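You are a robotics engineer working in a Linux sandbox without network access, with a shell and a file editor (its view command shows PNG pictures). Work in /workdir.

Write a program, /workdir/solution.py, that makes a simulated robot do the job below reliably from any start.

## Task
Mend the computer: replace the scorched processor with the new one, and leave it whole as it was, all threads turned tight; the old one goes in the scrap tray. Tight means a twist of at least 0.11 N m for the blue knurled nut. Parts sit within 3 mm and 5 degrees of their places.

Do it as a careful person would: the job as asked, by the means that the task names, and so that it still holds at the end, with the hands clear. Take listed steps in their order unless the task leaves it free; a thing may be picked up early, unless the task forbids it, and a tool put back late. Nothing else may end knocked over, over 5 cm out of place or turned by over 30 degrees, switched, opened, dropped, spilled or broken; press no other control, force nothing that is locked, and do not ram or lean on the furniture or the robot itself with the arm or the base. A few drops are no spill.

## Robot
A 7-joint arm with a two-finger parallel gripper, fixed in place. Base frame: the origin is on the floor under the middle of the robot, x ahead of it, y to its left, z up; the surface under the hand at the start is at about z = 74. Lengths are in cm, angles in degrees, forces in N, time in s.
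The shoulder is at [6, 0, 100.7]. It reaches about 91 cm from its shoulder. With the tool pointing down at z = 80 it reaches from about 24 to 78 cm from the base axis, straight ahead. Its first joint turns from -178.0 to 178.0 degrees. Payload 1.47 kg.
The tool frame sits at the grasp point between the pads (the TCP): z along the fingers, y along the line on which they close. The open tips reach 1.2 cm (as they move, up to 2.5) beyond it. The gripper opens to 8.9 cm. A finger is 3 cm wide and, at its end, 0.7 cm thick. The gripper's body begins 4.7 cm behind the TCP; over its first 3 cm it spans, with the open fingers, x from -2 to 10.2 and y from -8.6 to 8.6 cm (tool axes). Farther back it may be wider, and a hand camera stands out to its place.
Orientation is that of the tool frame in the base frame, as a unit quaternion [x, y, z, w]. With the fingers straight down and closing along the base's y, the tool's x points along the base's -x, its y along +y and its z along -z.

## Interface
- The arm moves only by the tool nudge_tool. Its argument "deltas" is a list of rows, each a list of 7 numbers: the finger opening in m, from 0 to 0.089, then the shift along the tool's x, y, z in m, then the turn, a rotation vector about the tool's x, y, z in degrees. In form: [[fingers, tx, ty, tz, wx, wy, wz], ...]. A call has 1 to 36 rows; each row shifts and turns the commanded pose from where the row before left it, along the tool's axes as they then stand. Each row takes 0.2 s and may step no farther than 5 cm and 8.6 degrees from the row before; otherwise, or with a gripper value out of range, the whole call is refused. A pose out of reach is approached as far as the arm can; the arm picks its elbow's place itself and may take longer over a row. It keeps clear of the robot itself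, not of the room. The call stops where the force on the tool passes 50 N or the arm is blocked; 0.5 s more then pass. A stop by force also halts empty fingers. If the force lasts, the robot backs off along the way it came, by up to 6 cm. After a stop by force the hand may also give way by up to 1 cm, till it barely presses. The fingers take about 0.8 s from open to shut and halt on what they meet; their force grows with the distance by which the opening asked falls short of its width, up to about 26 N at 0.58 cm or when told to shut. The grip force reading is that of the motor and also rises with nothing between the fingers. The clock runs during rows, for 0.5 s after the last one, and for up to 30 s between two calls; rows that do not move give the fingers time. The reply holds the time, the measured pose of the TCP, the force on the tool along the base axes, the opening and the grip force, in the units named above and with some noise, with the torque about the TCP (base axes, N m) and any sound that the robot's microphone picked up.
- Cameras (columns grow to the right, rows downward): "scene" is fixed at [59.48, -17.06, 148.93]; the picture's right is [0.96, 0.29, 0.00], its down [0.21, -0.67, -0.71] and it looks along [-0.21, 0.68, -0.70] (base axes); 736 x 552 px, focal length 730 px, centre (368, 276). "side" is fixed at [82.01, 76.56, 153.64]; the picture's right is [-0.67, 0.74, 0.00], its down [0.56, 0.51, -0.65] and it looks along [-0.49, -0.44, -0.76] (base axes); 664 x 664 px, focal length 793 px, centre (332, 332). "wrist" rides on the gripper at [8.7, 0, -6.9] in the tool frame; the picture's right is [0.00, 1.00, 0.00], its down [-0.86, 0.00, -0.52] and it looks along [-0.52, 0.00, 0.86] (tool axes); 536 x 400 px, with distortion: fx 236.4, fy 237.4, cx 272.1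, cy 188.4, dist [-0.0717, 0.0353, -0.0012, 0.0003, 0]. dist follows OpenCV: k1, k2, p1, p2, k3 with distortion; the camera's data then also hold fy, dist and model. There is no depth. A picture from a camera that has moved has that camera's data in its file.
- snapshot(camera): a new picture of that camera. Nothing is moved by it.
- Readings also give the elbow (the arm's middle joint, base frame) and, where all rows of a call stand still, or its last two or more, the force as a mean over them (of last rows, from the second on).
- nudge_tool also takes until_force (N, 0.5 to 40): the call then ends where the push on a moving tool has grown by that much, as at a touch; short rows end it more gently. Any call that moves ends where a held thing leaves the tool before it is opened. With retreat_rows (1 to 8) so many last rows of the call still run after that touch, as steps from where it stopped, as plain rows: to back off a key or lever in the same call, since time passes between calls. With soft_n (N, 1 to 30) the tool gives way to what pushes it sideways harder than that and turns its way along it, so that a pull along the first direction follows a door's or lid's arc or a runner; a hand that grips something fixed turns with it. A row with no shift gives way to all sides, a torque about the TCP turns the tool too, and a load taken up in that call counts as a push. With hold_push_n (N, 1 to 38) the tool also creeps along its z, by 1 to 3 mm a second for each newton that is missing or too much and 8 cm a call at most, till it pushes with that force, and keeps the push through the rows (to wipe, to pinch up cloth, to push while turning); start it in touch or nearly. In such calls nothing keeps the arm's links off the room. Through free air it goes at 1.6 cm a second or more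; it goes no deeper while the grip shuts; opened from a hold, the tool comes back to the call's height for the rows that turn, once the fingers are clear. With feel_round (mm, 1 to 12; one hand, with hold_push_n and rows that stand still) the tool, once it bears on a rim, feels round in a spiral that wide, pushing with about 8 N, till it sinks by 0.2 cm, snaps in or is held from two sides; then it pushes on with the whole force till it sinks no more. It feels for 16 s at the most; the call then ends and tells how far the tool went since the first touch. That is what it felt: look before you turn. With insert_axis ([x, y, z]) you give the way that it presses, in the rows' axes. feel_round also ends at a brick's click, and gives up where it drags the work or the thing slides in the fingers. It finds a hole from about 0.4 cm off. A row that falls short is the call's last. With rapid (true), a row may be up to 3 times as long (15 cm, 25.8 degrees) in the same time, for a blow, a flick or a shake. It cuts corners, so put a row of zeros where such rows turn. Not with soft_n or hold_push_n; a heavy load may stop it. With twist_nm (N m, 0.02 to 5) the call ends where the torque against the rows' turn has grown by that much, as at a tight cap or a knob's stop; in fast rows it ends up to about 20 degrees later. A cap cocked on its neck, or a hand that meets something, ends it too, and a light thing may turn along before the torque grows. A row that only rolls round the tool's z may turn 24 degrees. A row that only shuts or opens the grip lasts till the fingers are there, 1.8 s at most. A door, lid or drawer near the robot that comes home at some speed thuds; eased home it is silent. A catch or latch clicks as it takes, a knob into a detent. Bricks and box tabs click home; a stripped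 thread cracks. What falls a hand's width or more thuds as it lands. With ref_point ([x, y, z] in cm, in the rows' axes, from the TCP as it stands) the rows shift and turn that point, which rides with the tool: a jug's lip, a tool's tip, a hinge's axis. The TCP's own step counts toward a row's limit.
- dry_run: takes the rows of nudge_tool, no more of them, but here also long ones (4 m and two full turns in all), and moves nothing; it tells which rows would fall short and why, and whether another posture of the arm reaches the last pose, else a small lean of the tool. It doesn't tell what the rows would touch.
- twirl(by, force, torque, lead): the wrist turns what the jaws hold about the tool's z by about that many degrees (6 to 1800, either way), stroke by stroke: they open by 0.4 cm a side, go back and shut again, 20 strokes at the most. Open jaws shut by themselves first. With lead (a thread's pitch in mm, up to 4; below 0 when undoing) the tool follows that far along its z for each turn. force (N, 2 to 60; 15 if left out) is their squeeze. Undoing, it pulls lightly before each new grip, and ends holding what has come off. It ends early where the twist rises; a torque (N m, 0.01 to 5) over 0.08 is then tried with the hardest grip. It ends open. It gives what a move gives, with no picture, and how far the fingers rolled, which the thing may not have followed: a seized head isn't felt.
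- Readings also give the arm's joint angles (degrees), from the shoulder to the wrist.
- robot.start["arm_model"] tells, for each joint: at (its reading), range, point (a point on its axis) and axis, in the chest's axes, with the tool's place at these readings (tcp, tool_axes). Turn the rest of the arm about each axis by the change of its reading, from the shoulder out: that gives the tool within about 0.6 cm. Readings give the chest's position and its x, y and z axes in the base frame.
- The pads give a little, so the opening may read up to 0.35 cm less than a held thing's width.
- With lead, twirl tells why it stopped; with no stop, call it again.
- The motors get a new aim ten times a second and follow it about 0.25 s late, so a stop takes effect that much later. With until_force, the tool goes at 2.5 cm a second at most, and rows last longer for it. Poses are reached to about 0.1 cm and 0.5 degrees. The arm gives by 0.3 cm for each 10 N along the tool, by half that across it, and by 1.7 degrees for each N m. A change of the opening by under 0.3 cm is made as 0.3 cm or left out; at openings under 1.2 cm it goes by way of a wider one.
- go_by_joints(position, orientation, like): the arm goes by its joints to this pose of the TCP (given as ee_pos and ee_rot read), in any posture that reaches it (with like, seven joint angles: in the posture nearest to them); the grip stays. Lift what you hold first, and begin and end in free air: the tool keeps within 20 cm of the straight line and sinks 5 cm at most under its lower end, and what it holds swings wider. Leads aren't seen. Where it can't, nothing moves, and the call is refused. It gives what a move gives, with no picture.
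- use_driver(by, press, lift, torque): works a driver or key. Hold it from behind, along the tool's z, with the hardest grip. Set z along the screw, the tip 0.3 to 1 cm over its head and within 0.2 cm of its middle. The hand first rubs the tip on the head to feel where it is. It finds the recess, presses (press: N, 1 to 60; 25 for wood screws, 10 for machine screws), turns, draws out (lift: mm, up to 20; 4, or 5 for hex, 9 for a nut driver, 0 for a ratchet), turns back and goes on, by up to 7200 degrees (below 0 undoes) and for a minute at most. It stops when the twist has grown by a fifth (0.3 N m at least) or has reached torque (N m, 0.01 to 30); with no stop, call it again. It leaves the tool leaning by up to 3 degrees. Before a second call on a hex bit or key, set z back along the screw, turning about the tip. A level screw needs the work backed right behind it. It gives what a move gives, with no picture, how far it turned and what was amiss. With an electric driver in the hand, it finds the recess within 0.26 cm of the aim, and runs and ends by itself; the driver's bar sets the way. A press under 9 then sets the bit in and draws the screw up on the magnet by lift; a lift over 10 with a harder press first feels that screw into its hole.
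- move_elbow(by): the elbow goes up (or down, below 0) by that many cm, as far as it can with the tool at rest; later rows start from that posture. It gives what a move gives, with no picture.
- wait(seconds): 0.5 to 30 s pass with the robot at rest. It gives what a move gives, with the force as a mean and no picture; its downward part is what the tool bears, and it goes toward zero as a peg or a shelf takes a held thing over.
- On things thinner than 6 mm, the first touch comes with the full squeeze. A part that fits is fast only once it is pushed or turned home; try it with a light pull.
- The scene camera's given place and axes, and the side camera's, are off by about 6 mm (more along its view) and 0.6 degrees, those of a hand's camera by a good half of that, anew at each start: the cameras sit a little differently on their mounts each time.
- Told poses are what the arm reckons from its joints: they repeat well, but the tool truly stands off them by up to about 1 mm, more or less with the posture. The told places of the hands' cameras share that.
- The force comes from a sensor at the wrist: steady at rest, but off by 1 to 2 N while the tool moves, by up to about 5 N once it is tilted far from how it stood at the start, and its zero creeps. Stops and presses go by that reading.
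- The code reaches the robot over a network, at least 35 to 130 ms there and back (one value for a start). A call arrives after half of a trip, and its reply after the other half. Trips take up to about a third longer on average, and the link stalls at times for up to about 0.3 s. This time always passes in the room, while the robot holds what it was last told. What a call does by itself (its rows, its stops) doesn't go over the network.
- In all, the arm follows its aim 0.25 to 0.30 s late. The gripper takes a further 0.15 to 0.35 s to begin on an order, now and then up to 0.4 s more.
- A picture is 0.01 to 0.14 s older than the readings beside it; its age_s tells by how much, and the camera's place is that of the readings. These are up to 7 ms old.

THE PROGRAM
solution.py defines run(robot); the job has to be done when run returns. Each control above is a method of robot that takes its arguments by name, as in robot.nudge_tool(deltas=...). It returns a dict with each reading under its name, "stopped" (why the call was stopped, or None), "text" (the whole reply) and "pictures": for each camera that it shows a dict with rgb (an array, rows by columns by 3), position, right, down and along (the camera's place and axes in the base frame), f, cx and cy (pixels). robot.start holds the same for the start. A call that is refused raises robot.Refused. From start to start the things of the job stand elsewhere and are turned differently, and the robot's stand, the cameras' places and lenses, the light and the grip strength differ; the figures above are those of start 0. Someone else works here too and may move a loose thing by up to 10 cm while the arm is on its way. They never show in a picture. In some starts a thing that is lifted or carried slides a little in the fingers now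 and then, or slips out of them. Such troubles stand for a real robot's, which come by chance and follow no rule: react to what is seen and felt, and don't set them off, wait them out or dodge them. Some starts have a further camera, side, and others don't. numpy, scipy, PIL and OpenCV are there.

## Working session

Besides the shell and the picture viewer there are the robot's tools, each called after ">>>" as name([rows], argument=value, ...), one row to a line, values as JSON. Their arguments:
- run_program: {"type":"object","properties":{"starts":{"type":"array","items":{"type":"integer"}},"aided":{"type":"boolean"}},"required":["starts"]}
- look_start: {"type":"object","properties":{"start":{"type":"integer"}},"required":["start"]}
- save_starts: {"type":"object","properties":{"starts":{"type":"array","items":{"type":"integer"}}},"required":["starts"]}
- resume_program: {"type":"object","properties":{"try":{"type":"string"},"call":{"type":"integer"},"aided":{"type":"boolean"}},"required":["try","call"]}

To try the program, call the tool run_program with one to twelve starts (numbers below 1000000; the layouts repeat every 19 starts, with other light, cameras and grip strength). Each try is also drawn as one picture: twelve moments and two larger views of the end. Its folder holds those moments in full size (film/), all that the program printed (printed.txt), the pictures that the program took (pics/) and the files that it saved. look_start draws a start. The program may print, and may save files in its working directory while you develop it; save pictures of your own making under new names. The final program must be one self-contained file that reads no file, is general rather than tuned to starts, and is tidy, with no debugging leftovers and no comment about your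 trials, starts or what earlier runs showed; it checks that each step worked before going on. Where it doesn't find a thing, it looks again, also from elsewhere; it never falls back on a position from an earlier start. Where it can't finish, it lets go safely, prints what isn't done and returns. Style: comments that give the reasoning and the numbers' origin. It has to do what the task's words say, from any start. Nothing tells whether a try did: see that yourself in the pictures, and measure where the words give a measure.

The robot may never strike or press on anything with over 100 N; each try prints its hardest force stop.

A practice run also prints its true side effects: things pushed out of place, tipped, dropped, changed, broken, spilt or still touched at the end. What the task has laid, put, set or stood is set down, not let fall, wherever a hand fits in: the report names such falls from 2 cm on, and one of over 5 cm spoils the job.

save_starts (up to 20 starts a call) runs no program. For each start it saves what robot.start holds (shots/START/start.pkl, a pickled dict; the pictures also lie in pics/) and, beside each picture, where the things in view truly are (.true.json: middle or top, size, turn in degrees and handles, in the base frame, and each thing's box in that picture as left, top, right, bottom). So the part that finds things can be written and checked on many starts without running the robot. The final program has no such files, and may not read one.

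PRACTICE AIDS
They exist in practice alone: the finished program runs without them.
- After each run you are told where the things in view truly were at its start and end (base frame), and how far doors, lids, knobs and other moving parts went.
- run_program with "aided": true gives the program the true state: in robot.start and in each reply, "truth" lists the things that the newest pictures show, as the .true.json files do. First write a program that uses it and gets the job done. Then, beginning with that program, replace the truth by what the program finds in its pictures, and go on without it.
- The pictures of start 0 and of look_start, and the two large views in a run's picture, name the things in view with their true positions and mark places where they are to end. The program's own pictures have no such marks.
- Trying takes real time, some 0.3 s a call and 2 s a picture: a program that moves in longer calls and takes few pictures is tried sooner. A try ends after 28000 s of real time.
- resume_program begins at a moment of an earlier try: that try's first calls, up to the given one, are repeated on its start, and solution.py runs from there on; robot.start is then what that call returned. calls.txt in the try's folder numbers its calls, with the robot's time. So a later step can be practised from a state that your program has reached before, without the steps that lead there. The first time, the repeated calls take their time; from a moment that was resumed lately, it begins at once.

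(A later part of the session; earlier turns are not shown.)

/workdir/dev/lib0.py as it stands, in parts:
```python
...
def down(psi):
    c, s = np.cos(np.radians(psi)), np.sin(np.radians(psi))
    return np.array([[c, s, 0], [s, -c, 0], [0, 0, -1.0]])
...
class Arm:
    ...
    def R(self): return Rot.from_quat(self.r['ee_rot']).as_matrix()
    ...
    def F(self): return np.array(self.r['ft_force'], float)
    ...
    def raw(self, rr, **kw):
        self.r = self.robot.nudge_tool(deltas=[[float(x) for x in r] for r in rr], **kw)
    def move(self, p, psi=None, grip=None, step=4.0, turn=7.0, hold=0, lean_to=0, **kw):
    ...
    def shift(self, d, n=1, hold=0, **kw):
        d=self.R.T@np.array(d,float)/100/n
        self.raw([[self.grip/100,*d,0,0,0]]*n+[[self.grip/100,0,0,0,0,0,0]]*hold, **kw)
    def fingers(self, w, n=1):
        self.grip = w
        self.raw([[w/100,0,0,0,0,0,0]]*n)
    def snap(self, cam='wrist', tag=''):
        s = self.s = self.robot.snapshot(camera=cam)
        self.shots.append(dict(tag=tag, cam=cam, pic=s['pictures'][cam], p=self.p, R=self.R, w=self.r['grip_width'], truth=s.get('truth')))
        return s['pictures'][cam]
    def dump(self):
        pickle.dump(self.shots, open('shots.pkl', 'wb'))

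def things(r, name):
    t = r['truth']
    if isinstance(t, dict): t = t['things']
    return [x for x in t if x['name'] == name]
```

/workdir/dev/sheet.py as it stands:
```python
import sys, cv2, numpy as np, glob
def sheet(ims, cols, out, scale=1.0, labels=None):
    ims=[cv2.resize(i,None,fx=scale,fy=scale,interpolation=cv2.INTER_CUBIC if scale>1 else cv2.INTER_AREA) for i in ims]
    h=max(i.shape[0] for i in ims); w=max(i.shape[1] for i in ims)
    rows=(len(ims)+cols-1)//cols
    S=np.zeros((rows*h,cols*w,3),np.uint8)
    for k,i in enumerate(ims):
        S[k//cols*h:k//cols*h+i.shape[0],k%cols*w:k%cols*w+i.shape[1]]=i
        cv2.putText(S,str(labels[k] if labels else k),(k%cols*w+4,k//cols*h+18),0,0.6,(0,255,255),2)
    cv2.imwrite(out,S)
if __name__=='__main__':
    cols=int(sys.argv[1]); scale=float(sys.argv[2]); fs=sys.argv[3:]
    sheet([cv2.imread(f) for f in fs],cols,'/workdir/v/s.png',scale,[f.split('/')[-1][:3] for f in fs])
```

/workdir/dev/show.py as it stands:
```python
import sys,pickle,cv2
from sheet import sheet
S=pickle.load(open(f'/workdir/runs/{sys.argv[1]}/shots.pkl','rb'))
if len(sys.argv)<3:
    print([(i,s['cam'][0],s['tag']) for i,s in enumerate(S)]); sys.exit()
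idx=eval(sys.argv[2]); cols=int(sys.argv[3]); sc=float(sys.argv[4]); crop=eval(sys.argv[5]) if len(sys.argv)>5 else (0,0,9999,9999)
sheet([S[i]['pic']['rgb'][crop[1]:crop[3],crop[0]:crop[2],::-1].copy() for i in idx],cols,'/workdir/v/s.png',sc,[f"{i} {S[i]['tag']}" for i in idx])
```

>>> run_program(starts=[0,1,2,3,4,5], aided=true)

```text
start 0: the program ran to its end; ended at 359 s after 230 calls; force stops 0; side effects: none; picture: runs/010_start0/film.png
truly, at the start (base frame, cm): new processor middle [29.5, 57.1, 76.1], turned -33.0 degrees; finned cooling block middle [40.7, 40.7, 78.7], turned -45.0 degrees; processor fan middle [40.7, 40.7, 81.3], turned -45.0 degrees; blue knurled nut middle [37.4, 43.9, 83.0], turned -45.0 degrees; blue knurled nut middle [43.9, 37.4, 83.0], turned -45.0 degrees; scrap tray top [61.8, 30.0, 74.4], turned -45.0 degrees; processor carrier middle [29.5, 57.1, 74.9], turned -33.0 degrees
truly, at the end (base frame, cm): new processor middle [29.5, 57.1, 76.1], turned -33.0 degrees; finned cooling block middle [36.2, 22.1, 75.7], turned -45.0 degrees; processor fan middle [22.7, 35.5, 74.9], turned -45.0 degrees; blue knurled nut middle [13.4, 44.6, 74.7], turned -180.0 degrees; blue knurled nut middle [17.0, 41.1, 74.7], turned 180.0 degrees; scorched processor middle [40.7, 40.7, 76.8], turned -45.0 degrees; scrap tray top [61.8, 30.0, 74.4], turned -45.0 degrees; open computer case middle [40.7, 40.7, 78.6], turned -45.0 degrees; scrap tray middle [61.8, 30.0, 75.2], turned -45.0 degrees; processor carrier middle [29.5, 57.1, 74.9], turned -33.0 degrees
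LOST finned cooling block 316.7 [10.12, -16.37, 82.78]

start 1: the program ran to its end; ended at 309 s after 178 calls; force stops 0; side effects: none; picture: runs/010_start1/film.png
truly, at the start (base frame, cm): new processor middle [54.9, 27.0, 76.1], turned -84.0 degrees; finned cooling block middle [47.5, 10.0, 78.7], turned -90.0 degrees; processor fan middle [47.5, 10.0, 81.3], turned -90.0 degrees; blue knurled nut middle [47.5, 14.6, 83.0], turned -90.0 degrees; blue knurled nut middle [47.5, 5.4, 83.0], turned -90.0 degrees; scrap tray top [52.2, -13.4, 74.4], turned -108.0 degrees
truly, at the end (base frame, cm): new processor middle [54.9, 27.0, 76.1], turned -84.0 degrees; finned cooling block middle [31.1, 0.1, 77.5], turned -90.0 degrees; processor fan middle [31.4, -0.3, 74.9], turned -82.0 degrees; blue knurled nut middle [31.0, 31.9, 74.7], turned 135.0 degrees; blue knurled nut middle [41.2, 5.3, 76.5], turned 134.0 degrees; scorched processor middle [47.5, 10.0, 76.8], turned -90.0 degrees; scrap tray top [52.2, -13.4, 74.4], turned -108.0 degrees; open computer case middle [47.5, 10.0, 78.6], turned -90.0 degrees; scrap tray middle [52.2, -13.4, 75.2], turned -108.0 degrees; processor carrier middle [54.9, 27.0, 74.9], turned -84.0 degrees; computer leaflet middle [74.9, 5.4, 87.3], turned -79.0 degrees
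LOST nut 207.2 [4.58, -5.95, 87.52]
LOST processor fan 282.5 [10.1, -16.45, 82.74]

start 2: the program ran to its end; ended at 361 s after 234 calls; force stops 0; side effects: none; picture: runs/010_start2/film.png
truly, at the start (base frame, cm): new processor middle [33.1, 49.5, 76.1], turned -19.0 degrees; finned cooling block middle [51.3, 37.1, 78.7], turned -45.0 degrees; processor fan middle [51.3, 37.1, 81.3], turned -45.0 degrees; blue knurled nut middle [48.0, 40.4, 83.0], turned -45.0 degrees; blue knurled nut middle [54.5, 33.9, 83.0], turned -45.0 degrees; scrap tray top [71.2, 26.2, 74.4], turned -23.0 degrees; processor carrier middle [33.1, 49.5, 74.9], turned -19.0 degrees
truly, at the end (base frame, cm): new processor middle [33.1, 49.5, 76.1], turned -19.0 degrees; finned cooling block middle [46.7, 18.4, 75.7], turned -45.0 degrees; processor fan middle [33.2, 31.8, 74.9], turned -45.0 degrees; blue knurled nut middle [24.2, 41.0, 74.7], turned 179.0 degrees; blue knurled nut middle [27.7, 37.3, 74.7], turned -180.0 degrees; scorched processor middle [51.3, 37.1, 76.8], turned -45.0 degrees; scrap tray top [71.2, 26.2, 74.4], turned -23.0 degrees; open computer case middle [51.3, 37.1, 78.6], turned -45.0 degrees; scrap tray middle [71.2, 26.2, 75.2], turned -23.0 degrees; processor carrier middle [33.1, 49.5, 74.9], turned -19.0 degrees

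start 3: the program ran to its end; ended at 357 s after 234 calls; force stops 0; side effects: none; picture: runs/010_start3/film.png
truly, at the start (base frame, cm): new processor middle [15.3, 55.7, 76.1], turned -28.0 degrees; finned cooling block middle [30.1, 44.2, 78.7], turned -45.0 degrees; processor fan middle [30.1, 44.2, 81.3], turned -45.0 degrees; blue knurled nut middle [26.8, 47.4, 83.0], turned -45.0 degrees; blue knurled nut middle [33.3, 40.9, 83.0], turned -45.0 degrees; scrap tray top [46.2, 28.9, 74.4], turned -29.0 degrees; scrap tray middle [46.2, 28.9, 75.2], turned -29.0 degrees; open computer case middle [30.1, 44.2, 78.6], turned -45.0 degrees; computer leaflet middle [53.0, 64.3, 87.3], turned -61.0 degrees
truly, at the end (base frame, cm): new processor middle [15.3, 55.7, 76.1], turned -28.0 degrees; finned cooling block middle [25.6, 25.5, 75.7], turned -45.0 degrees; processor fan middle [12.3, 38.9, 74.9], turned -46.0 degrees; blue knurled nut middle [2.9, 48.1, 74.7], turned 179.0 degrees; blue knurled nut middle [6.5, 44.6, 74.7], turned -180.0 degrees; scorched processor middle [30.0, 44.2, 76.8], turned -45.0 degrees; scrap tray top [46.2, 28.9, 74.4], turned -29.0 degrees; open computer case middle [30.0, 44.2, 78.6], turned -45.0 degrees; scrap tray middle [46.2, 28.9, 75.2], turned -29.0 degrees; processor carrier middle [15.3, 55.7, 74.9], turned -28.0 degrees

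start 4: the program ran to its end; ended at 371 s after 234 calls; force stops 0; side effects: none; picture: runs/010_start4/film.png
truly, at the start (base frame, cm): new processor middle [25.9, 53.9, 76.1], turned -50.0 degrees; finned cooling block middle [40.7, 33.6, 78.7], turned -45.0 degrees; processor fan middle [40.7, 33.6, 81.3], turned -45.0 degrees; blue knurled nut middle [37.4, 36.8, 83.0], turned -45.0 degrees; blue knurled nut middle [43.9, 30.3, 83.0], turned -45.0 degrees; scrap tray top [60.2, 20.0, 74.4], turned -27.0 degrees; open computer case middle [40.7, 33.6, 78.6], turned -45.0 degrees; processor carrier middle [25.9, 53.9, 74.9], turned -50.0 degrees
truly, at the end (base frame, cm): new processor middle [25.9, 53.9, 76.1], turned -50.0 degrees; finned cooling block middle [36.2, 14.7, 75.7], turned -45.0 degrees; processor fan middle [22.1, 28.8, 74.9], turned -46.0 degrees; blue knurled nut middle [13.5, 37.5, 74.7], turned 179.0 degrees; blue knurled nut middle [17.1, 34.0, 74.7], turned -180.0 degrees; scorched processor middle [40.7, 33.6, 76.8], turned -45.0 degrees; scrap tray top [60.2, 20.0, 74.4], turned -27.0 degrees; open computer case middle [40.7, 33.6, 78.6], turned -45.0 degrees; scrap tray middle [60.2, 20.0, 75.2], turned -27.0 degrees; processor carrier middle [25.9, 53.9, 74.9], turned -50.0 degrees

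start 5: the program ran to its end; ended at 372 s after 231 calls; force stops 0; side effects: none; picture: runs/010_start5/film.png
truly, at the start (base frame, cm): new processor middle [53.8, 16.5, 76.1], turned -81.0 degrees; finned cooling block middle [47.5, 0.0, 78.7], turned -90.0 degrees; processor fan middle [47.5, 0.0, 81.3], turned -90.0 degrees; blue knurled nut middle [47.5, 4.6, 83.0], turned -90.0 degrees; blue knurled nut middle [47.5, -4.6, 83.0], turned -90.0 degrees; scrap tray top [52.1, -22.6, 74.4], turned -97.0 degrees; open computer case middle [47.5, 0.0, 78.6], turned -90.0 degrees; scrap tray middle [52.1, -22.6, 75.2], turned -97.0 degrees; processor carrier middle [53.8, 16.5, 74.9], turned -81.0 degrees
truly, at the end (base frame, cm): new processor middle [53.8, 16.5, 76.1], turned -81.0 degrees; finned cooling block middle [31.0, -10.0, 75.7], turned -90.0 degrees; processor fan middle [31.1, 9.6, 74.9], turned -89.0 degrees; blue knurled nut middle [31.0, 22.0, 74.7], turned 135.0 degrees; blue knurled nut middle [31.1, 16.9, 74.7], turned 136.0 degrees; scorched processor middle [47.5, 0.0, 76.8], turned -90.0 degrees; scrap tray top [52.1, -22.6, 74.4], turned -97.0 degrees; open computer case middle [47.5, 0.0, 78.6], turned -90.0 degrees; scrap tray middle [52.1, -22.6, 75.2], turned -97.0 degrees; processor carrier middle [53.8, 16.5, 74.9], turned -81.0 degrees; computer leaflet middle [74.7, -2.4, 87.3], turned -93.0 degrees
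LOST finned cooling block 342.1 [10.02, -16.48, 82.74]
```

```bash
cd /workdir; for s in 0 1; do echo == $s; cut -c1-260 runs/010_start$s/log.txt; done; for s in 2 3 4 5; do echo == $s; grep -v lies runs/010_start$s/log.txt | cut -c1-200 | awk '{printf "%s\n",$0}' | sed 's/\[[-0-9., ]*\] \([-0-9.]* [0-9]* [0-9.]* [0-9.]*\)$/\1/' | cut -c4-70 | paste - - ; done
```

```text
== 0
    nut up 9 t94 [0.08 0.01 2.46] [-4.67, -0.0, 85.3] -180.0 0 2.51 20.7
    nut low t100 [ 0.18 -0.04  2.41] [-22.13, -16.62, 75.6] -180.0 0 2.51 20.4
    nut up 9 t194 [0.16 0.04 2.46] [4.53, -0.0, 85.3] 180.0 0 2.51 20.4
    nut low t200 [ 0.09 -0.06  2.47] [-17.04, -16.48, 75.5] 180.0 0 2.51 20.1
    grip t214 [ 0.03 -0.02  1.78] [0.0, 0.0, 81.3] -45.0 0 5.02 25.2
    up t216 [0.03 0.03 1.78] [0.07, 0.07, 83.5] -45.0 0 5.02 26.0
    low t222 [ 0.02 -0.02  1.75] [-7.99, -16.48, 76.1] -45.0 1 5.02 24.8
    lies t227 [-0.06 -0.01  8.76] [-7.99, -16.48, 74.9] -45.0 0 6.19 0.0
    grip t232 [ 0.02 -0.    1.93] [-7.92, -16.55, 74.9] -45.0 0 5.02 25.5
    low t238 [-0.05 -0.04  1.95] [9.97, -16.48, 75.8] -45.0 0 5.02 25.1
    lies t243 [0.12 0.01 8.94] [9.97, -16.48, 74.9] -45.0 0 6.19 0.2
    grip t248 [-0.09  0.    1.86] [9.97, -16.48, 74.9] -45.0 0 5.02 25.5
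    low t254 [-0.1  -0.02  1.95] [-7.85, -16.48, 75.9] -45.0 1 5.02 25.3
    lies t259 [-0.12  0.01  8.83] [-7.85, -16.48, 74.9] -45.0 0 6.19 0.1
    grip t264 [0.02 0.02 1.85] [-7.85, -16.48, 74.9] -45.0 0 5.02 25.5
    low t267 [-0.    0.03  1.8 ] [9.97, -16.48, 76.0] -45.0 0 5.02 25.2
    lies t272 [ 0.06 -0.03  8.84] [9.9, -16.4, 74.9] -45.0 0 6.19 0.1
    grip t277 [-0.01  0.01  1.92] [9.9, -16.4, 74.9] -45.0 0 5.02 25.2
    low t281 [-0.04  0.01  1.87] [-7.85, -16.48, 75.9] -45.0 0 5.02 25.3
    lies t286 [-0.02  0.05  8.95] [-7.92, -16.4, 74.9] -45.0 0 6.19 0.1
    grip t295 [-0.07  0.02  1.09] [0.0, 0.0, 78.8] -45.0 0 5.02 25.4
    up t299 [-0.09 -0.    1.14] [0.0, 0.0, 85.6] -45.0 0 5.02 24.7
    low t306 [-0.11  0.03  1.19] [10.04, -16.4, 76.7] -45.0 0 5.02 26.2
    lies t310 [-0.09  0.05  8.12] [10.04, -16.4, 75.7] -45.0 0 6.16 0.1
    grip t315 [-0.01 -0.01  1.12] [10.04, -16.4, 75.7] -45.0 0 5.02 25.3
LOST finned cooling block step 1.5 t317 [10.12, -16.37, 82.78] F [0.6 0.9 0.2] w 4.26 0.1 stopped in row 4: the held thing left the tool; the commanded pose is now the measured one
['stopped in row 4: the held thing left the tool; the commanded pose is now the measured one']
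    lies t319 [ 0.37  0.68 13.06] [9.69, -15.63, 75.7] -57.0 0 6.19 0.0
    grip t324 [0.01 0.02 1.14] [9.69, -15.63, 75.7] -57.0 0 5.02 25.6
    low t327 [ 0.01 -0.04  1.16] [10.04, -16.55, 76.7] -45.0 0 5.02 25.6
    lies t332 [-0.06  0.11  8.16] [10.11, -16.48, 75.7] -45.0 0 6.16 0.2
    grip t337 [0.11 0.07 1.17] [10.04, -16.4, 75.7] -45.0 0 5.02 25.9
    low t340 [0.17 0.   1.19] [1.91, -16.48, 76.6] -45.0 0 5.02 25.4
    lies t344 [0.08 0.09 8.77] [1.98, -16.4, 75.9] -45.0 3 6.16 0.0
    grip t349 [ 0.03 -0.01  0.95] [1.98, -16.4, 75.9] -45.0 3 5.02 25.7
    low t352 [-0.01 -0.01  0.98] [9.97, -16.48, 76.8] -45.0 3 5.02 25.3
    lies t357 [-0.    0.13  8.15] [9.97, -16.33, 75.7] -45.0 0 6.16 0.0
== 1
    nut up 9 t99 [-0.07  0.01  2.36] [-4.5, 0.0, 85.3] 136.0 0 2.52 13.5
    nut low t104 [-0.1   0.07  2.36] [-21.9, -16.5, 75.7] 135.0 1 2.52 13.9
    nut up 9 t206 [-0.07 -0.03  2.38] [4.6, -0.1, 85.3] 135.0 0 2.52 13.8
LOST nut step 2.0 t207 [4.58, -5.95, 87.52] F [ 0.2 -0.   0.3] w 1.99 0.1 stopped in row 3: the held thing left the tool; the commanded pose is now the measured one
['stopped in row 3: the held thing left the tool; the commanded pose is now the measured one']
    nut lost t208 [-0.03 -0.3  16.07] [4.7, -6.3, 76.5] 134.0 17 1.99 0.0
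    grip t217 [-0.06  0.04  1.72] [0.0, 0.0, 81.3] -90.0 0 5.0 18.8
    up t219 [-0.06 -0.06  1.65] [-0.0, -0.1, 83.6] -90.0 0 5.0 18.8
    low t225 [-0.01 -0.03  1.63] [-8.0, -16.5, 76.2] -90.0 0 5.0 19.3
    lies t231 [-0.    0.04  8.64] [-8.0, -16.5, 74.9] -90.0 0 6.19 0.0
    grip t235 [0.03 0.02 1.95] [-8.0, -16.5, 74.9] -90.0 0 5.0 18.8
    low t242 [ 0.02 -0.07  1.94] [10.0, -16.5, 75.9] -90.0 0 5.0 18.9
    lies t247 [ 0.11 -0.09  8.95] [9.9, -16.5, 74.9] -90.0 0 6.19 0.0
    grip t251 [ 0.03 -0.01  1.89] [9.9, -16.6, 74.9] -90.0 0 5.0 19.4
    low t258 [-0.04 -0.02  1.93] [-7.9, -16.5, 75.9] -90.0 0 5.0 19.0
    lies t263 [-0.02  0.03  8.84] [-7.9, -16.5, 74.9] -90.0 0 6.19 0.0
    grip t267 [-0.13 -0.05  1.99] [-7.9, -16.6, 74.9] -90.0 0 5.0 19.1
    low t271 [-0.1  -0.02  1.95] [10.1, -16.5, 75.8] -90.0 0 5.0 18.9
    lies t276 [-0.07  0.09  9.01] [10.1, -16.4, 74.9] -90.0 0 6.19 0.1
    grip t281 [ 0.   -0.05  1.92] [10.1, -16.5, 74.9] -90.0 0 5.0 19.8
LOST processor fan step 4.0 t282 [10.1, -16.45, 82.74] F [0.6 0.1 0.5] w 4.23 0.0 stopped in row 2: the held thing left the tool; the commanded pose is now the measured one
['stopped in row 2: the held thing left the tool; the commanded pose is now the measured one']
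    lies t285 [-0.19  0.   13.82] [10.3, -16.4, 74.9] -82.0 0 6.16 0.0
    grip t293 [-0.04 -0.08  1.13] [-0.0, -0.1, 78.7] -90.0 0 5.0 22.1
    up t297 [-0.03 -0.05  1.07] [-0.0, -0.1, 85.6] -90.0 0 5.0 22.3
    low t304 [-0.03 -0.06  0.96] [10.0, -16.3, 77.5] -90.0 0 5.0 22.2
    lies t307 [0.07 0.03 7.96] [9.9, -16.4, 77.5] -90.0 0 6.16 0.0
== 2
 nut up 9 t96 [-0.01 -0.05  2.33] 179.0 0 2.52 16.8	 nut low t102 [ 0.01 -0.03  2.34] 179.0 0 2.52 16.6
 nut up 9 t198 [-0.14  0.    2.41] -180.0 0 2.52 16.7	 nut low t203 [-0.08  0.04  2.39] -180.0 0 2.52 16.8
 grip t215 [0.15 0.04 1.68] -45.0 0 5.0 22.1	 up t217 [ 0.08 -0.    1.58] -44.0 1 5.0 21.7
 low t223 [ 0.13 -0.05  1.68] -45.0 1 5.0 21.7	 grip t232 [-0.12 -0.05  1.84] -45.0 0 5.0 21.6
 low t239 [-0.1  -0.05  1.8 ] -45.0 0 5.0 22.0	 grip t248 [-0.12  0.02  1.92] -45.0 0 5.0 21.3
 low t254 [-0.03 -0.01  1.87] -45.0 0 5.0 21.9	 grip t263 [ 0.04 -0.05  1.95] -45.0 0 5.0 21.9
 low t267 [ 0.07 -0.05  2.6 ] -45.0 0 5.0 21.3	 grip t274 [ 0.   -0.05  1.87] -45.0 0 5.0 21.7
 low t278 [-0.01 -0.05  1.94] -45.0 1 5.0 21.5	 grip t292 [ 0.04 -0.04  1.15] -45.0 0 5.0 27.1
 up t296 [0.02 0.05 1.13] -45.0 0 5.0 27.8	 low t302 [ 0.01 -0.06  1.06] -45.0 0 5.0 26.8
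 grip t312 [ 0.02 -0.08  1.08] -45.0 0 5.0 27.3	 low t317 [ 0.03 -0.05  1.08] -45.0 0 5.0 27.5
 grip t325 [0.09 0.01 0.81] -45.0 4 5.0 27.8	 low t330 [0.03 0.01 0.82] -45.0 4 5.0 27.8
 grip t339 [-0.01  0.03  1.1 ] -45.0 0 5.0 27.8	 low t343 [-0.04 -0.05  1.05] -45.0 0 5.0 27.5
 grip t351 [-0.06  0.    0.89] -45.0 3 5.0 27.2	 low t355 [ 0.01 -0.07  0.85] -45.0 3 5.0 27.0
== 3
 nut up 9 t91 [0.14 0.01 2.43] 179.0 0 2.52 12.7	 nut low t97 [ 0.07 -0.02  2.44] 179.0 0 2.52 12.9
 nut up 9 t188 [-0.05 -0.03  2.36] -179.0 0 2.52 13.1	 nut low t193 [-0.05  0.07  2.37] -180.0 0 2.52 12.9
 grip t206 [ 0.13 -0.    1.68] -45.0 0 5.01 14.9	 up t208 [0.06 0.05 1.61] -45.0 0 5.01 15.7
 low t214 [ 0.07 -0.02  1.7 ] -45.0 0 5.01 16.1	 grip t224 [-0.05 -0.03  1.9 ] -45.0 0 5.01 16.0
 low t231 [-0.1  -0.06  1.94] -45.0 0 5.01 15.8	 grip t240 [-0.09 -0.04  1.83] -45.0 0 5.01 15.6
 low t247 [-0.02  0.04  1.87] -45.0 1 5.01 15.3	 grip t256 [0.01 0.03 1.87] -45.0 0 5.01 15.6
 low t261 [-0.07 -0.05  1.94] -45.0 0 5.01 14.9	 grip t270 [-0.1   0.03  1.84] -45.0 0 5.01 15.7
 low t274 [-0.1   0.02  1.84] -45.0 1 5.01 15.0	 grip t288 [-0.02  0.02  1.18] -45.0 0 5.01 20.3
 up t292 [ 0.   -0.04  1.23] -45.0 0 5.01 20.3	 low t299 [0.05 0.   1.22] -45.0 1 5.01 20.5
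 grip t307 [0.   0.04 1.16] -45.0 0 5.01 20.6	 low t312 [ 0.04 -0.01  1.2 ] -45.0 1 5.01 20.0
 grip t320 [-0.12  0.07  0.86] -45.0 4 5.01 20.6	 low t325 [-0.1  -0.01  0.85] -45.0 4 5.01 20.6
 grip t334 [-0.09  0.01  1.18] -45.0 0 5.01 20.6	 low t338 [-0.12  0.04  1.19] -45.0 0 5.01 20.2
 grip t346 [-0.02  0.03  1.09] -45.0 0 5.01 20.5	 low t350 [-0.06 -0.04  1.14] -45.0 1 5.01 20.0
== 4
 nut up 9 t100 [ 0.02 -0.01  2.44] 179.0 0 2.52 16.2	 nut low t105 [-0.09 -0.02  2.47] 179.0 1 2.52 15.8
 nut up 9 t201 [-0.04 -0.02  2.34] -180.0 1 2.52 17.0	 nut low t207 [-0.02 -0.03  2.28] -179.0 0 2.52 16.2
 grip t219 [ 0.02 -0.01  1.82] -45.0 0 4.99 21.7	 up t221 [ 0.01 -0.01  1.74] -45.0 0 4.99 21.5
 low t228 [-0.02 -0.02  1.78] -45.0 0 4.99 22.0	 grip t237 [-0.06 -0.02  1.9 ] -45.0 0 4.99 22.0
 low t243 [0.02 0.01 1.88] -45.0 1 4.99 21.7	 grip t253 [0.05 0.03 1.9 ] -45.0 0 4.99 21.4
 low t259 [ 0.02 -0.02  1.94] -45.0 0 4.99 22.1	 grip t268 [-0.02  0.05  1.94] -44.0 0 4.99 21.7
 low t272 [ 0.04 -0.02  1.89] -45.0 0 4.99 22.1	 grip t281 [0.01 0.   1.91] -45.0 0 4.99 22.0
 low t286 [ 0.02 -0.02  1.89] -45.0 0 4.99 21.4	 grip t300 [0.07 0.02 1.13] -45.0 0 4.99 27.1
 up t304 [ 0.06 -0.03  1.09] -45.0 0 4.99 27.4	 low t311 [-0.   -0.02  1.09] -45.0 1 4.99 26.7
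 grip t321 [ 0.03 -0.01  1.15] -45.0 0 4.99 27.0	 low t325 [ 0.06 -0.01  1.13] -45.0 0 4.99 27.6
 grip t334 [-0.05 -0.    1.21] -45.0 0 4.99 27.3	 low t338 [ 0.01 -0.02  1.21] -45.0 0 4.99 27.3
 grip t348 [-0.02 -0.04  1.18] -45.0 0 4.99 27.5	 low t351 [-0.06  0.03  1.16] -44.0 0 4.99 27.1
 grip t360 [-0.16 -0.01  1.06] -45.0 0 4.99 27.2	 low t365 [-0.08 -0.02  1.12] -45.0 0 4.99 27.4
== 5
 nut up 9 t99 [ 0.04 -0.03  2.4 ] 134.0 0 2.52 16.7	 nut low t104 [0.05 0.   2.42] 135.0 0 2.52 16.1
 nut up 9 t201 [-0.01  0.02  2.33] 136.0 0 2.52 16.8	 nut low t207 [-0.07  0.02  2.38] 136.0 0 2.52 16.4
 grip t221 [0.26 0.07 1.72] -90.0 0 5.0 22.3	 up t223 [0.28 0.06 1.68] -90.0 1 5.0 22.1
 low t230 [0.34 0.02 1.66] -90.0 0 5.0 22.1	 grip t240 [0.02 0.05 1.94] -90.0 0 5.0 21.6
 low t247 [-0.04 -0.06  1.93] -90.0 0 5.0 22.0	 grip t256 [-0.01 -0.04  1.99] -90.0 0 5.0 21.8
 low t263 [0.02 0.01 1.96] -90.0 0 5.0 22.2	 grip t273 [ 0.05 -0.04  1.91] -90.0 0 5.0 21.9
 low t277 [-0.03  0.05  1.97] -90.0 0 5.0 22.0	 grip t286 [-0.06  0.02  1.87] -90.0 0 5.0 21.9
 low t290 [-0.   -0.05  1.83] -90.0 0 5.0 22.0	 grip t304 [-0.01  0.04  1.17] -90.0 0 5.0 22.7
 up t308 [-0.01  0.02  1.14] -90.0 0 5.0 22.3	 low t315 [-0.01  0.02  1.77] -90.0 0 5.0 21.9
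 grip t324 [ 0.16 -0.01  1.14] -90.0 0 5.0 24.8	 low t330 [0.21 0.   1.08] -90.0 0 5.0 24.3
 grip t338 [0.02 0.03 1.1 ] -92.0 0 5.0 24.6	T finned cooling block step 1.5 t342 [10.02, -16.48, 82.74] F [-0.1
topped in row 6: the held thing left the tool; the commanded pose i	 grip t349 [0.08 0.01 1.06] -90.0 0 5.0 24.7
 low t353 [0.12 0.07 1.07] -90.0 0 5.0 24.7	 grip t362 [ 0.01 -0.04  1.09] -90.0 0 5.0 25.1
 low t366 [-0.01  0.05  1.12] -90.0 0 5.0 25.0	
```

```bash
cd /workdir/dev; python show.py 009_start0 "[17,21,22,23,30,33]" 3 1.7 "(120,40,430,340)"
```

```text
(no output)
```

View /workdir/v/s.png

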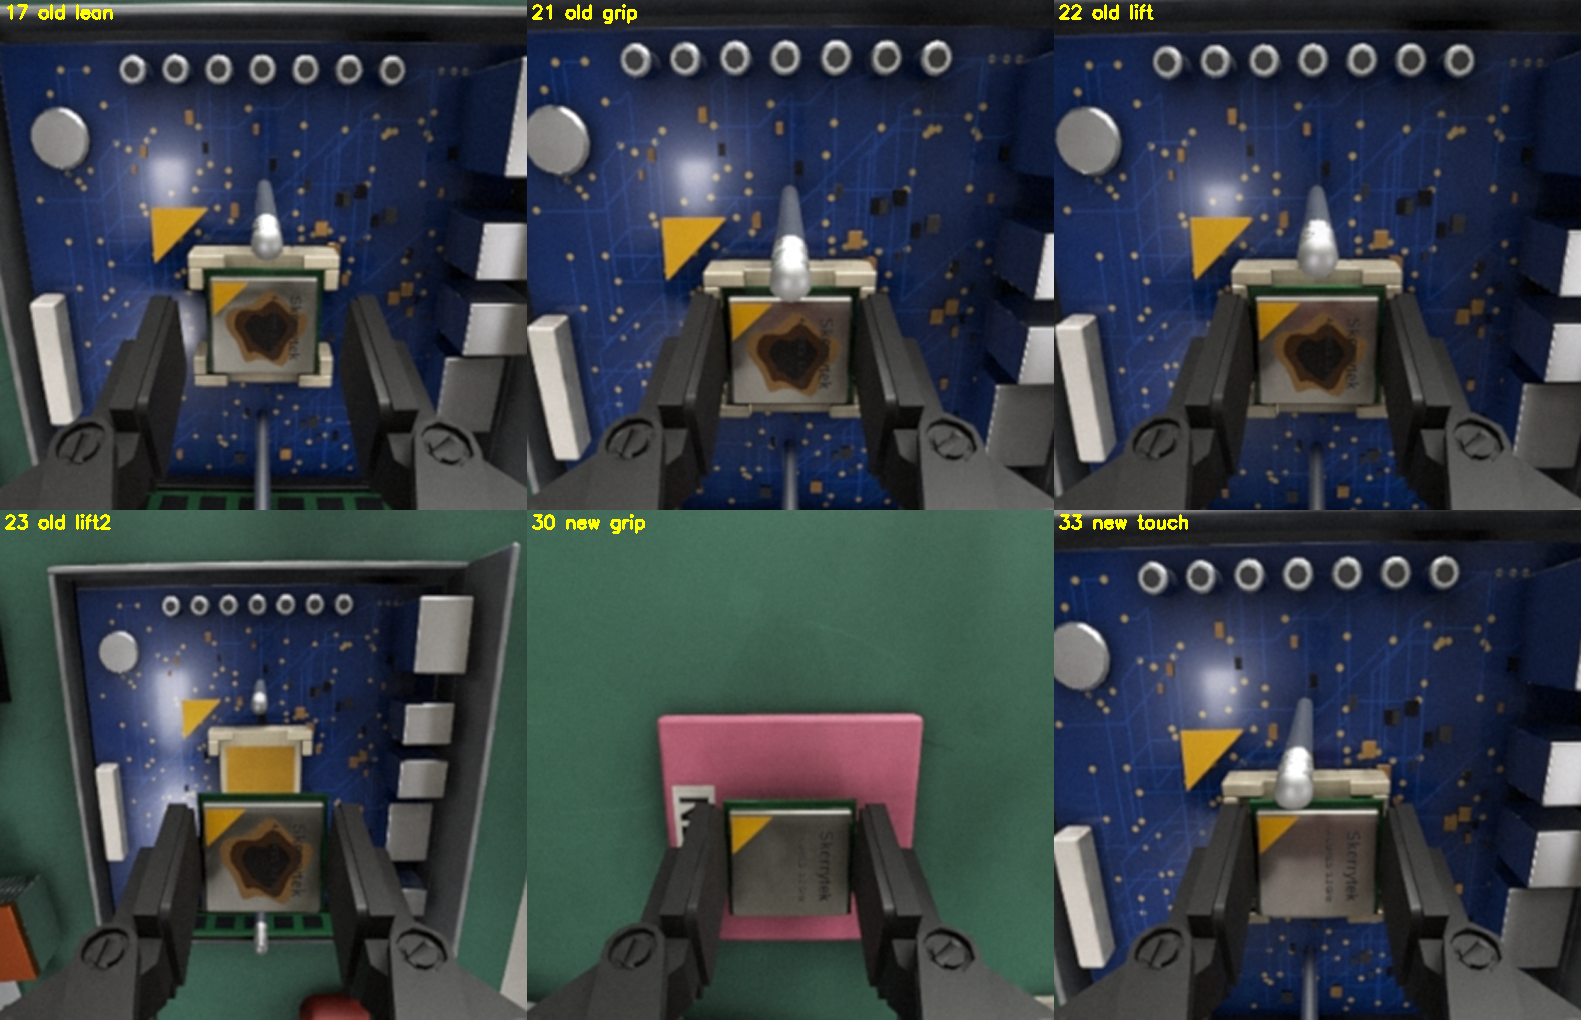

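```bash
cd /workdir; cat > dev/head4.py <<'EOF'
ARM=[]
def run(robot):
    a = Arm(robot); ARM.append(a)
    try: go(robot,a)
    finally: pickle.dump(a.shots, open('shots.pkl','wb'))
c = np.array([40.68,33.58]); yaw = -45
u = np.array([np.cos(np.radians(yaw)), np.sin(np.radians(yaw)), 0]); v = np.cross([0,0,1], u)
def P(x, y, z): return np.array([c[0], c[1], z]) + x*u + y*v
def uv(p): d=np.array(p)-P(0,0,0); return np.round([d@u,d@v,d[2]],2).tolist()
psi = yaw + 180
def sh(tag):
    a=ARM[0]; r=a.r; F=a.F; print(tag,'t%.0f'%r['time_s'],uv(a.p),'h%.1f'%a.psi,'F',np.round([F@u,F@v,F[2]],1).tolist(),'w',r['grip_width'],(r['stopped'] or '')[:150],*[l for l in a.r['text'].split('\n') if not any(l.startswith(s) for s in ('time','ee_','ft_','wrist','gr','joint','elbow','chest','mean','stopped'))])
def tr(name,tag=''):
    a=ARM[0]; a.snap(tag=tag or name); T=things(a.s,name); print('   ',tag,[(uv(t['centre']),t['yaw'],t.get('tilt')) for t in T]); return T
EOF
cat > dev/e9.py <<'EOF'
def go(robot,a):
    def unscrew(x,px):
        a.move(P(x,0,89),psi,grip=3.6); a.move(P(x,0,85.0), psi, step=2, hold=3)
        for k in range(11):
            a.raw([[.036,0,0,0,0,0,24]]*10)
            a.fingers(2.0)
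            a.raw([[.02,0,0,-0.00053/10,0,0,-24]]*10)
            if k<10: a.fingers(3.6)
        a.shift([0,0,1.5],n=3)
        for p in (P(x,-6,87.5),P(px,-14,80),P(px,-14,77.2)): a.move(p,psi,step=2)
        a.fingers(3.6); a.move(P(px,-14,89),psi)
    a.move(P(0,0,101),psi-90); a.move(P(0,0,89), psi-180, hold=2, turn=8); a.snap(tag='c0')
    a.move(P(0,0,91), psi-90, hold=2, turn=8); a.snap(tag='c1')
    a.move(P(0,0,89), psi, hold=2, turn=8); a.snap(tag='c2')
    unscrew(-4.6,-20); unscrew(4.6,-16)
    for zg,up,zm,x in ((83.0,2.2,76.8,-6),(79.8,6.9,76.9,6)):
        a.move(P(0,0,89),psi,grip=6.2); a.move(P(0,0,zg),psi,step=1,hold=2); a.fingers(4.3)
        a.move(a.p+[0,0,up],psi,step=0.4)
        for p in [P(0,-6.5,zg+up),P(0,-8,zm+4.5),P(x,-15,zm+4),P(x,-15,zm)]: a.move(p,psi,step=1.5)
        a.fingers(6.2); a.move(P(x,-15,89),psi)
    a.move(P(0,0,89),psi,hold=2); sh('end'); a.snap()
EOF
cat dev/lib0.py dev/head4.py dev/e9.py > solution.py
```

```text
(no output)
```

>>> run_program(starts=[4], aided=true)

```text
start 4: the program ran to its end; ended at 254 s after 131 calls; force stops 0; side effects: none; picture: runs/011_start4/film.png
truly, at the start (base frame, cm): new processor middle [25.9, 53.9, 76.1], turned -50.0 degrees; finned cooling block middle [40.7, 33.6, 78.7], turned -45.0 degrees; processor fan middle [40.7, 33.6, 81.3], turned -45.0 degrees; blue knurled nut middle [37.4, 36.8, 83.0], turned -45.0 degrees; blue knurled nut middle [43.9, 30.3, 83.0], turned -45.0 degrees; scrap tray top [60.2, 20.0, 74.4], turned -27.0 degrees; open computer case middle [40.7, 33.6, 78.6], turned -45.0 degrees; processor carrier middle [25.9, 53.9, 74.9], turned -50.0 degrees
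truly, at the end (base frame, cm): new processor middle [25.9, 53.9, 76.1], turned -50.0 degrees; finned cooling block middle [34.4, 18.8, 75.7], turned -45.0 degrees; processor fan middle [25.8, 27.2, 74.9], turned -45.0 degrees; blue knurled nut middle [16.7, 37.8, 74.7], turned 60.0 degrees; blue knurled nut middle [19.5, 35.0, 74.7], turned 60.0 degrees; scorched processor middle [40.7, 33.6, 76.8], turned -45.0 degrees; scrap tray top [60.2, 20.0, 74.4], turned -27.0 degrees; open computer case middle [40.7, 33.6, 78.6], turned -45.0 degrees; scrap tray middle [60.2, 20.0, 75.2], turned -27.0 degrees; computer leaflet middle [59.9, 55.3, 87.3], turned -60.0 degrees; processor carrier middle [25.9, 53.9, 74.9], turned -50.0 degrees
end t254 [0.06, -0.01, 88.91] h135.2 F [-0.3, 0.6, -0.1] w 6.23
```

```bash
cd /workdir; tail -3 runs/011_start4/calls.txt
```

```text
129 252.3 s nudge_tool
130 254.4 s nudge_tool
131 254.4 s snapshot
```

```bash
cd /workdir; cat > dev/e10.py <<'EOF'
def go(robot,a):
    L=15; R=down(psi)@Rot.from_rotvec([0,np.radians(L),0]).as_matrix()
    corner=np.array([-1.5,0,2.385])
    def T(x,z,y=0): return P(x,y,z)-R@corner
    tr('scorched processor')
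    a.move(T(0.85,78.0),psi,lean_to=L,hold=2,step=2,grip=4.8)
    a.move(T(0.85,76.35),psi,lean_to=L,hold=2,step=0.3,until_force=5); sh('at')
    a.fingers(3.0); sh('grip'); pc=a.p
    for k in range(12):
        a.shift([0,0,0.1],hold=2); sh('up')
        if k%3==2: tr('scorched processor')
        if a.p[2]>pc[2]+0.7: break
    a.snap('scene'); print([ (uv(t['centre']),t.get('tilt')) for t in things(a.s,'open computer case')])
    a.move(pc+[0,0,1.0],psi,lean_to=L,hold=2); sh('out'); tr('scorched processor')
    a.shift([0,0,-1.3],n=20,until_force=3); sh('touch'); tr('scorched processor')
    a.raw([[.03,0,0,0,0,0,0]]*5,hold_push_n=10,feel_round=2,insert_axis=list(a.R.T@[0,0,-1])); sh('feel'); tr('scorched processor')
    for k in range(6):
        a.shift([0,0,0.1],hold=2); sh('up')
EOF
cat dev/lib0.py dev/head4.py dev/e10.py > solution.py
```

```text
(no output)
```

>>> resume_program(try="011_start4", call=130, aided=true)

```text
start 4: the program ran to its end; ended at 300 s after 30 calls; force stops 0; side effects: pc scorched is still touched; picture: runs/012_start4/film.png
truly, at the start (base frame, cm): new processor middle [25.9, 53.9, 76.1], turned -50.0 degrees; finned cooling block middle [40.7, 33.6, 78.7], turned -45.0 degrees; processor fan middle [40.7, 33.6, 81.3], turned -45.0 degrees; blue knurled nut middle [37.4, 36.8, 83.0], turned -45.0 degrees; blue knurled nut middle [43.9, 30.3, 83.0], turned -45.0 degrees; scrap tray top [60.2, 20.0, 74.4], turned -27.0 degrees; open computer case middle [40.7, 33.6, 78.6], turned -45.0 degrees; processor carrier middle [25.9, 53.9, 74.9], turned -50.0 degrees
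truly, at the end (base frame, cm): new processor middle [25.9, 53.9, 76.1], turned -50.0 degrees; finned cooling block middle [34.4, 18.8, 75.7], turned -45.0 degrees; processor fan middle [25.8, 27.2, 74.9], turned -45.0 degrees; blue knurled nut middle [16.7, 37.8, 74.7], turned 60.0 degrees; blue knurled nut middle [19.5, 35.0, 74.7], turned 60.0 degrees; scorched processor middle [40.9, 33.7, 76.9], turned -46.0 degrees; scrap tray top [60.2, 20.0, 74.4], turned -27.0 degrees; open computer case middle [40.6, 33.6, 78.6], turned -45.0 degrees; scrap tray middle [60.2, 20.0, 75.2], turned -27.0 degrees; processor carrier middle [25.9, 53.9, 74.9], turned -50.0 degrees; computer leaflet middle [59.9, 55.3, 87.3], turned -60.0 degrees
     [([0.0, 0.03, 76.8], -45.0, 0)]
at t259 [-0.06, 0.04, 79.04] h135.1 F [0.2, 0.2, -0.5] w 4.76 
grip t260 [-0.06, -0.01, 79.05] h135.2 F [-0.2, 0.4, -0.4] w 4.0 
up t261 [-0.05, -0.01, 79.06] h135.2 F [0.1, 1.8, -3.6] w 4.0 
up t262 [-0.05, -0.02, 79.07] h135.2 F [0.7, 0.8, -5.9] w 4.0 
up t264 [-0.06, -0.03, 79.08] h135.1 F [0.9, 0.8, -8.6] w 4.0 
     [([-0.07, -0.04, 76.8], -45.0, 0)]
up t265 [-0.08, -0.1, 79.08] h134.9 F [1.2, -0.9, -11.7] w 4.0 
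up t266 [-0.08, -0.06, 79.12] h135.0 F [0.6, 0.3, -14.3] w 4.0 
up t267 [-0.09, -0.04, 79.27] h135.0 F [0.8, 0.1, -14.0] w 4.0 
     [([-0.07, -0.04, 77.0], -45.0, 0)]
up t269 [-0.08, -0.01, 79.28] h135.1 F [0.2, 0.1, -14.7] w 4.0 
up t270 [-0.15, -0.05, 79.44] h135.0 F [0.1, 0.5, -14.6] w 4.0 
up t271 [-0.14, -0.03, 79.47] h135.1 F [-0.1, 0.2, -14.8] w 4.0 
     [([-0.07, -0.04, 77.2], -45.0, 0)]
up t273 [-0.07, 0.07, 80.22] h135.1 F [-0.1, 0.6, 0.2] w 2.96 stopped in row 3: the held thing left the tool; the commanded pose is now the measured one
[([-0.07, -0.04, 78.6], 0)]
out t273 [-0.06, 0.09, 80.19] h135.1 F [-0.2, 0.2, 0.4] w 2.96 stopped in row 1: the held thing left the tool; the commanded pose is now the measured one
     [([0.14, 0.59, 77.0], -44.0, 1)]
touch t275 [-0.06, 0.11, 80.18] h135.1 F [-0.2, -0.2, 0.2] w 2.96 stopped in row 4: the force on the tool changed by as much as was asked; the commanded pose now lies on the row's line, as far along as the tool got
     [([0.14, 0.59, 77.1], -44.0, 0)]
feel t292 [0.04, 0.17, 79.91] h135.3 F [-3.0, 1.1, 7.0] w 3.04  the tool went since the first touch: [0.01, -0.12, -0.22]
     [([0.07, 0.24, 76.9], -46.0, 4)]
up t294 [0.07, 0.08, 79.93] h135.9 F [-2.5, 0.8, 6.0] w 3.04 
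up t295 [0.1, -0.0, 79.98] h135.8 F [-2.4, 0.3, 5.1] w 2.99 
up t296 [0.1, -0.0, 79.98] h135.8 F [-2.3, -0.1, 4.8] w 2.99 
up t297 [0.11, -0.04, 80.0] h135.8 F [-2.3, -0.3, 3.7] w 2.99 
up t298 [0.11, -0.15, 80.03] h135.7 F [-1.1, -0.7, 2.2] w 2.96 
up t300 [0.23, -0.13, 80.1] h135.6 F [-0.6, -0.9, 2.0] w 2.96
```

```bash
cd /workdir; cat > dev/e10.py <<'EOF'
def go(robot,a):
    L=15; R=down(psi)@Rot.from_rotvec([0,np.radians(L),0]).as_matrix()
    corner=np.array([-1.5,0,2.385])
    def T(x,z,y=0): return P(x,y,z)-R@corner
    a.move(T(0.85,78.0),psi,lean_to=L,hold=2,step=2,grip=4.8)
    a.move(T(0.85,76.62),psi,lean_to=L,hold=2,step=0.3,until_force=5); sh('at'); print(uv(a.p+a.R@corner))
    a.fingers(3.0); sh('grip'); pc=a.p
    for k in range(4):
        a.shift([0,0,0.15],hold=2); sh('up')
    tr('scorched processor')
    if a.F[2]<-5: return
    a.move(pc+[0,0,5.0],psi,lean_to=L,hold=2,step=1); tr('scorched processor','empty')
    for dx,dy in ((0,0),(0,0.15),(0.15,-0.1),(-0.2,0.0)):
        a.move(pc+dx*u+dy*v+[0,0,0.8],psi,lean_to=L,hold=2,step=1); sh('out'); tr('scorched processor')
        a.shift([0,0,-1.1],n=16,until_force=3); sh('touch')
        a.raw([[.03,0,0,0,0,0,0]]*5,hold_push_n=8,feel_round=2,insert_axis=list(a.R.T@[0,0,-1])); sh('feel'); tr('scorched processor')
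        for k in range(2):
            a.shift([0,0,0.25],hold=2); sh('up')
EOF
cat dev/lib0.py dev/head4.py dev/e10.py > solution.py
```

```text
(no output)
```

>>> resume_program(try="011_start4", call=130, aided=true)

```text
start 4: the program ran to its end; ended at 359 s after 38 calls; force stops 0; side effects: pc scorched is still touched; picture: runs/013_start4/film.png
truly, at the start (base frame, cm): new processor middle [25.9, 53.9, 76.1], turned -50.0 degrees; finned cooling block middle [40.7, 33.6, 78.7], turned -45.0 degrees; processor fan middle [40.7, 33.6, 81.3], turned -45.0 degrees; blue knurled nut middle [37.4, 36.8, 83.0], turned -45.0 degrees; blue knurled nut middle [43.9, 30.3, 83.0], turned -45.0 degrees; scrap tray top [60.2, 20.0, 74.4], turned -27.0 degrees; open computer case middle [40.7, 33.6, 78.6], turned -45.0 degrees; processor carrier middle [25.9, 53.9, 74.9], turned -50.0 degrees
truly, at the end (base frame, cm): new processor middle [25.9, 53.9, 76.1], turned -50.0 degrees; finned cooling block middle [34.4, 18.8, 75.7], turned -45.0 degrees; processor fan middle [25.8, 27.2, 74.9], turned -45.0 degrees; blue knurled nut middle [16.7, 37.8, 74.7], turned 60.0 degrees; blue knurled nut middle [19.5, 35.0, 74.7], turned 60.0 degrees; scorched processor middle [40.4, 33.5, 76.8], turned -45.0 degrees; scrap tray top [60.2, 20.0, 74.4], turned -27.0 degrees; open computer case middle [40.4, 33.5, 78.6], turned -45.0 degrees; scrap tray middle [60.2, 20.0, 75.2], turned -27.0 degrees; processor carrier middle [25.9, 53.9, 74.9], turned -50.0 degrees; computer leaflet middle [59.9, 55.3, 87.3], turned -60.0 degrees
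.01, 80.07] h135.0 F [0.2, 0.4, -0.7] w 4.0 
     [([0.0, 0.03, 77.5], -45.0, 0)]
touch t272 [0.01, 0.04, 79.48] h135.0 F [-0.2, -0.2, -0.6] w 4.0 stopped in row 11: the force on the tool changed by as much as was asked; the commanded pose now lies on the row's line, as far along as the tool got
feel t289 [-0.05, -0.05, 79.28] h135.5 F [1.8, 0.7, 8.6] w 4.0  the tool went since the first touch: [-0.11, -0.01, -0.03]
     [([-0.07, -0.04, 76.8], -44.0, 0)]
up t290 [-0.06, -0.08, 79.29] h134.8 F [1.9, 2.2, 3.5] w 4.0 
up t291 [-0.07, -0.08, 79.3] h134.8 F [2.1, 3.7, -0.6] w 4.0 
out t292 [-0.18, -0.08, 80.08] h135.0 F [0.1, -0.0, -1.0] w 4.0 
     [([-0.14, -0.11, 77.6], -45.0, 1)]
touch t295 [-0.17, -0.07, 79.6] h135.0 F [0.1, -0.0, 0.3] w 4.0 stopped in row 10: the force on the tool changed by as much as was asked; the commanded pose now lies on the row's line, as far along as the tool got
feel t310 [0.02, 0.01, 79.33] h133.1 F [0.4, -0.3, 0.1] w 4.0 stopped in row 5: it sank and bears again, or is held from two sides; the commanded pose is now the measured one the tool went since the first touch: [0.13, -0.13, -0.26]
     [([0.0, 0.03, 76.9], -46.0, 2)]
up t311 [0.01, -0.0, 79.49] h132.9 F [-0.1, 0.6, -0.5] w 4.0 
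up t312 [0.01, -0.0, 79.79] h132.9 F [-0.1, 0.5, -0.8] w 4.0 
out t314 [0.16, 0.02, 80.08] h135.0 F [-0.1, 0.1, -1.0] w 4.0 
     [([0.14, 0.03, 77.6], -44.0, 2)]
touch t316 [0.14, 0.01, 79.59] h135.0 F [0.1, 0.2, 0.0] w 4.0 stopped in row 9: the force on the tool changed by as much as was asked; the commanded pose now lies on the row's line, as far along as the tool got
feel t333 [-0.06, -0.04, 79.22] h133.4 F [6.7, 5.3, 6.4] w 4.0  the tool went since the first touch: [-0.22, 0.09, -0.36]
     [([-0.07, -0.04, 76.8], -46.0, 0)]
up t335 [-0.11, -0.09, 79.24] h134.4 F [6.5, 6.5, 1.0] w 4.0 
up t336 [-0.13, -0.15, 79.27] h134.4 F [6.3, 6.9, -2.0] w 4.0 
out t337 [-0.71, -0.33, 80.01] h135.1 F [0.1, 0.4, -1.0] w 4.0 
     [([-0.71, -0.4, 77.6], -44.0, 2)]
touch t339 [-0.71, -0.34, 79.54] h135.1 F [0.0, 0.3, -0.1] w 4.0 stopped in row 8: the force on the tool changed by as much as was asked; the commanded pose now lies on the row's line, as far along as the tool got
feel t357 [-0.14, -0.24, 79.21] h134.8 F [-0.8, 5.2, 5.2] w 4.0  the tool went since the first touch: [0.41, -0.39, -0.27]
     [([-0.14, -0.25, 76.8], -45.0, 1)]
up t358 [-0.12, -0.25, 79.23] h134.7 F [-0.4, 8.3, 0.4] w 4.0 
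up t359 [-0.1, -0.3, 79.27] h134.7 F [0.0, 9.1, -2.5] w 4.0
```

```bash
cd /workdir; head -14 runs/013_start4/printed.txt | cut -c1-150; cd dev; python - <<'EOF'
import pickle,cv2,numpy as np
from sheet import sheet
S=pickle.load(open('/workdir/runs/013_start4/shots.pkl','rb'))
T=pickle.load(open('/workdir/runs/009_start0/shots.pkl','rb'))
ims=[S[1]['pic']['rgb'][110:300,190:360,::-1].copy(),T[23]['pic']['rgb'][110:300,190:360,::-1].copy(),T[35]['pic']['rgb'][90:280,190:360,::-1].copy()]
sheet(ims,3,'/workdir/v/s.png',3.2)
EOF
```

```text
at t258 [-0.01, 0.05, 79.32] h135.0 F [0.0, 0.3, -0.3] w 4.76 
[0.83, 0.05, 76.63]
grip t260 [0.0, 0.04, 79.33] h135.0 F [0.0, 0.1, -0.1] w 4.0 
up t261 [-0.02, 0.02, 79.43] h135.0 F [-0.1, 0.2, -0.9] w 4.0 
up t262 [-0.04, 0.01, 79.64] h135.0 F [-0.2, 0.4, -0.8] w 4.0 
up t263 [-0.03, 0.01, 79.7] h135.0 F [-0.2, 0.2, -1.0] w 4.0 
up t264 [-0.04, 0.01, 79.88] h135.0 F [0.1, 0.4, -0.9] w 4.0 
     [([0.0, 0.03, 77.3], -45.0, 0)]
    empty [([-0.07, 0.1, 81.8], -45.0, 0)]
out t269 [0.02, 0.01, 80.07] h135.0 F [0.2, 0.4, -0.7] w 4.0 
     [([0.0, 0.03, 77.5], -45.0, 0)]
touch t272 [0.01, 0.04, 79.48] h135.0 F [-0.2, -0.2, -0.6] w 4.0 stopped in row 11: the force on the tool changed by as much as was asked; the command
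feel t289 [-0.05, -0.05, 79.28] h135.5 F [1.8, 0.7, 8.6] w 4.0  the tool went since the first touch: [-0.11, -0.01, -0.03]
     [([-0.07, -0.04, 76.8], -44.0, 0)]
```

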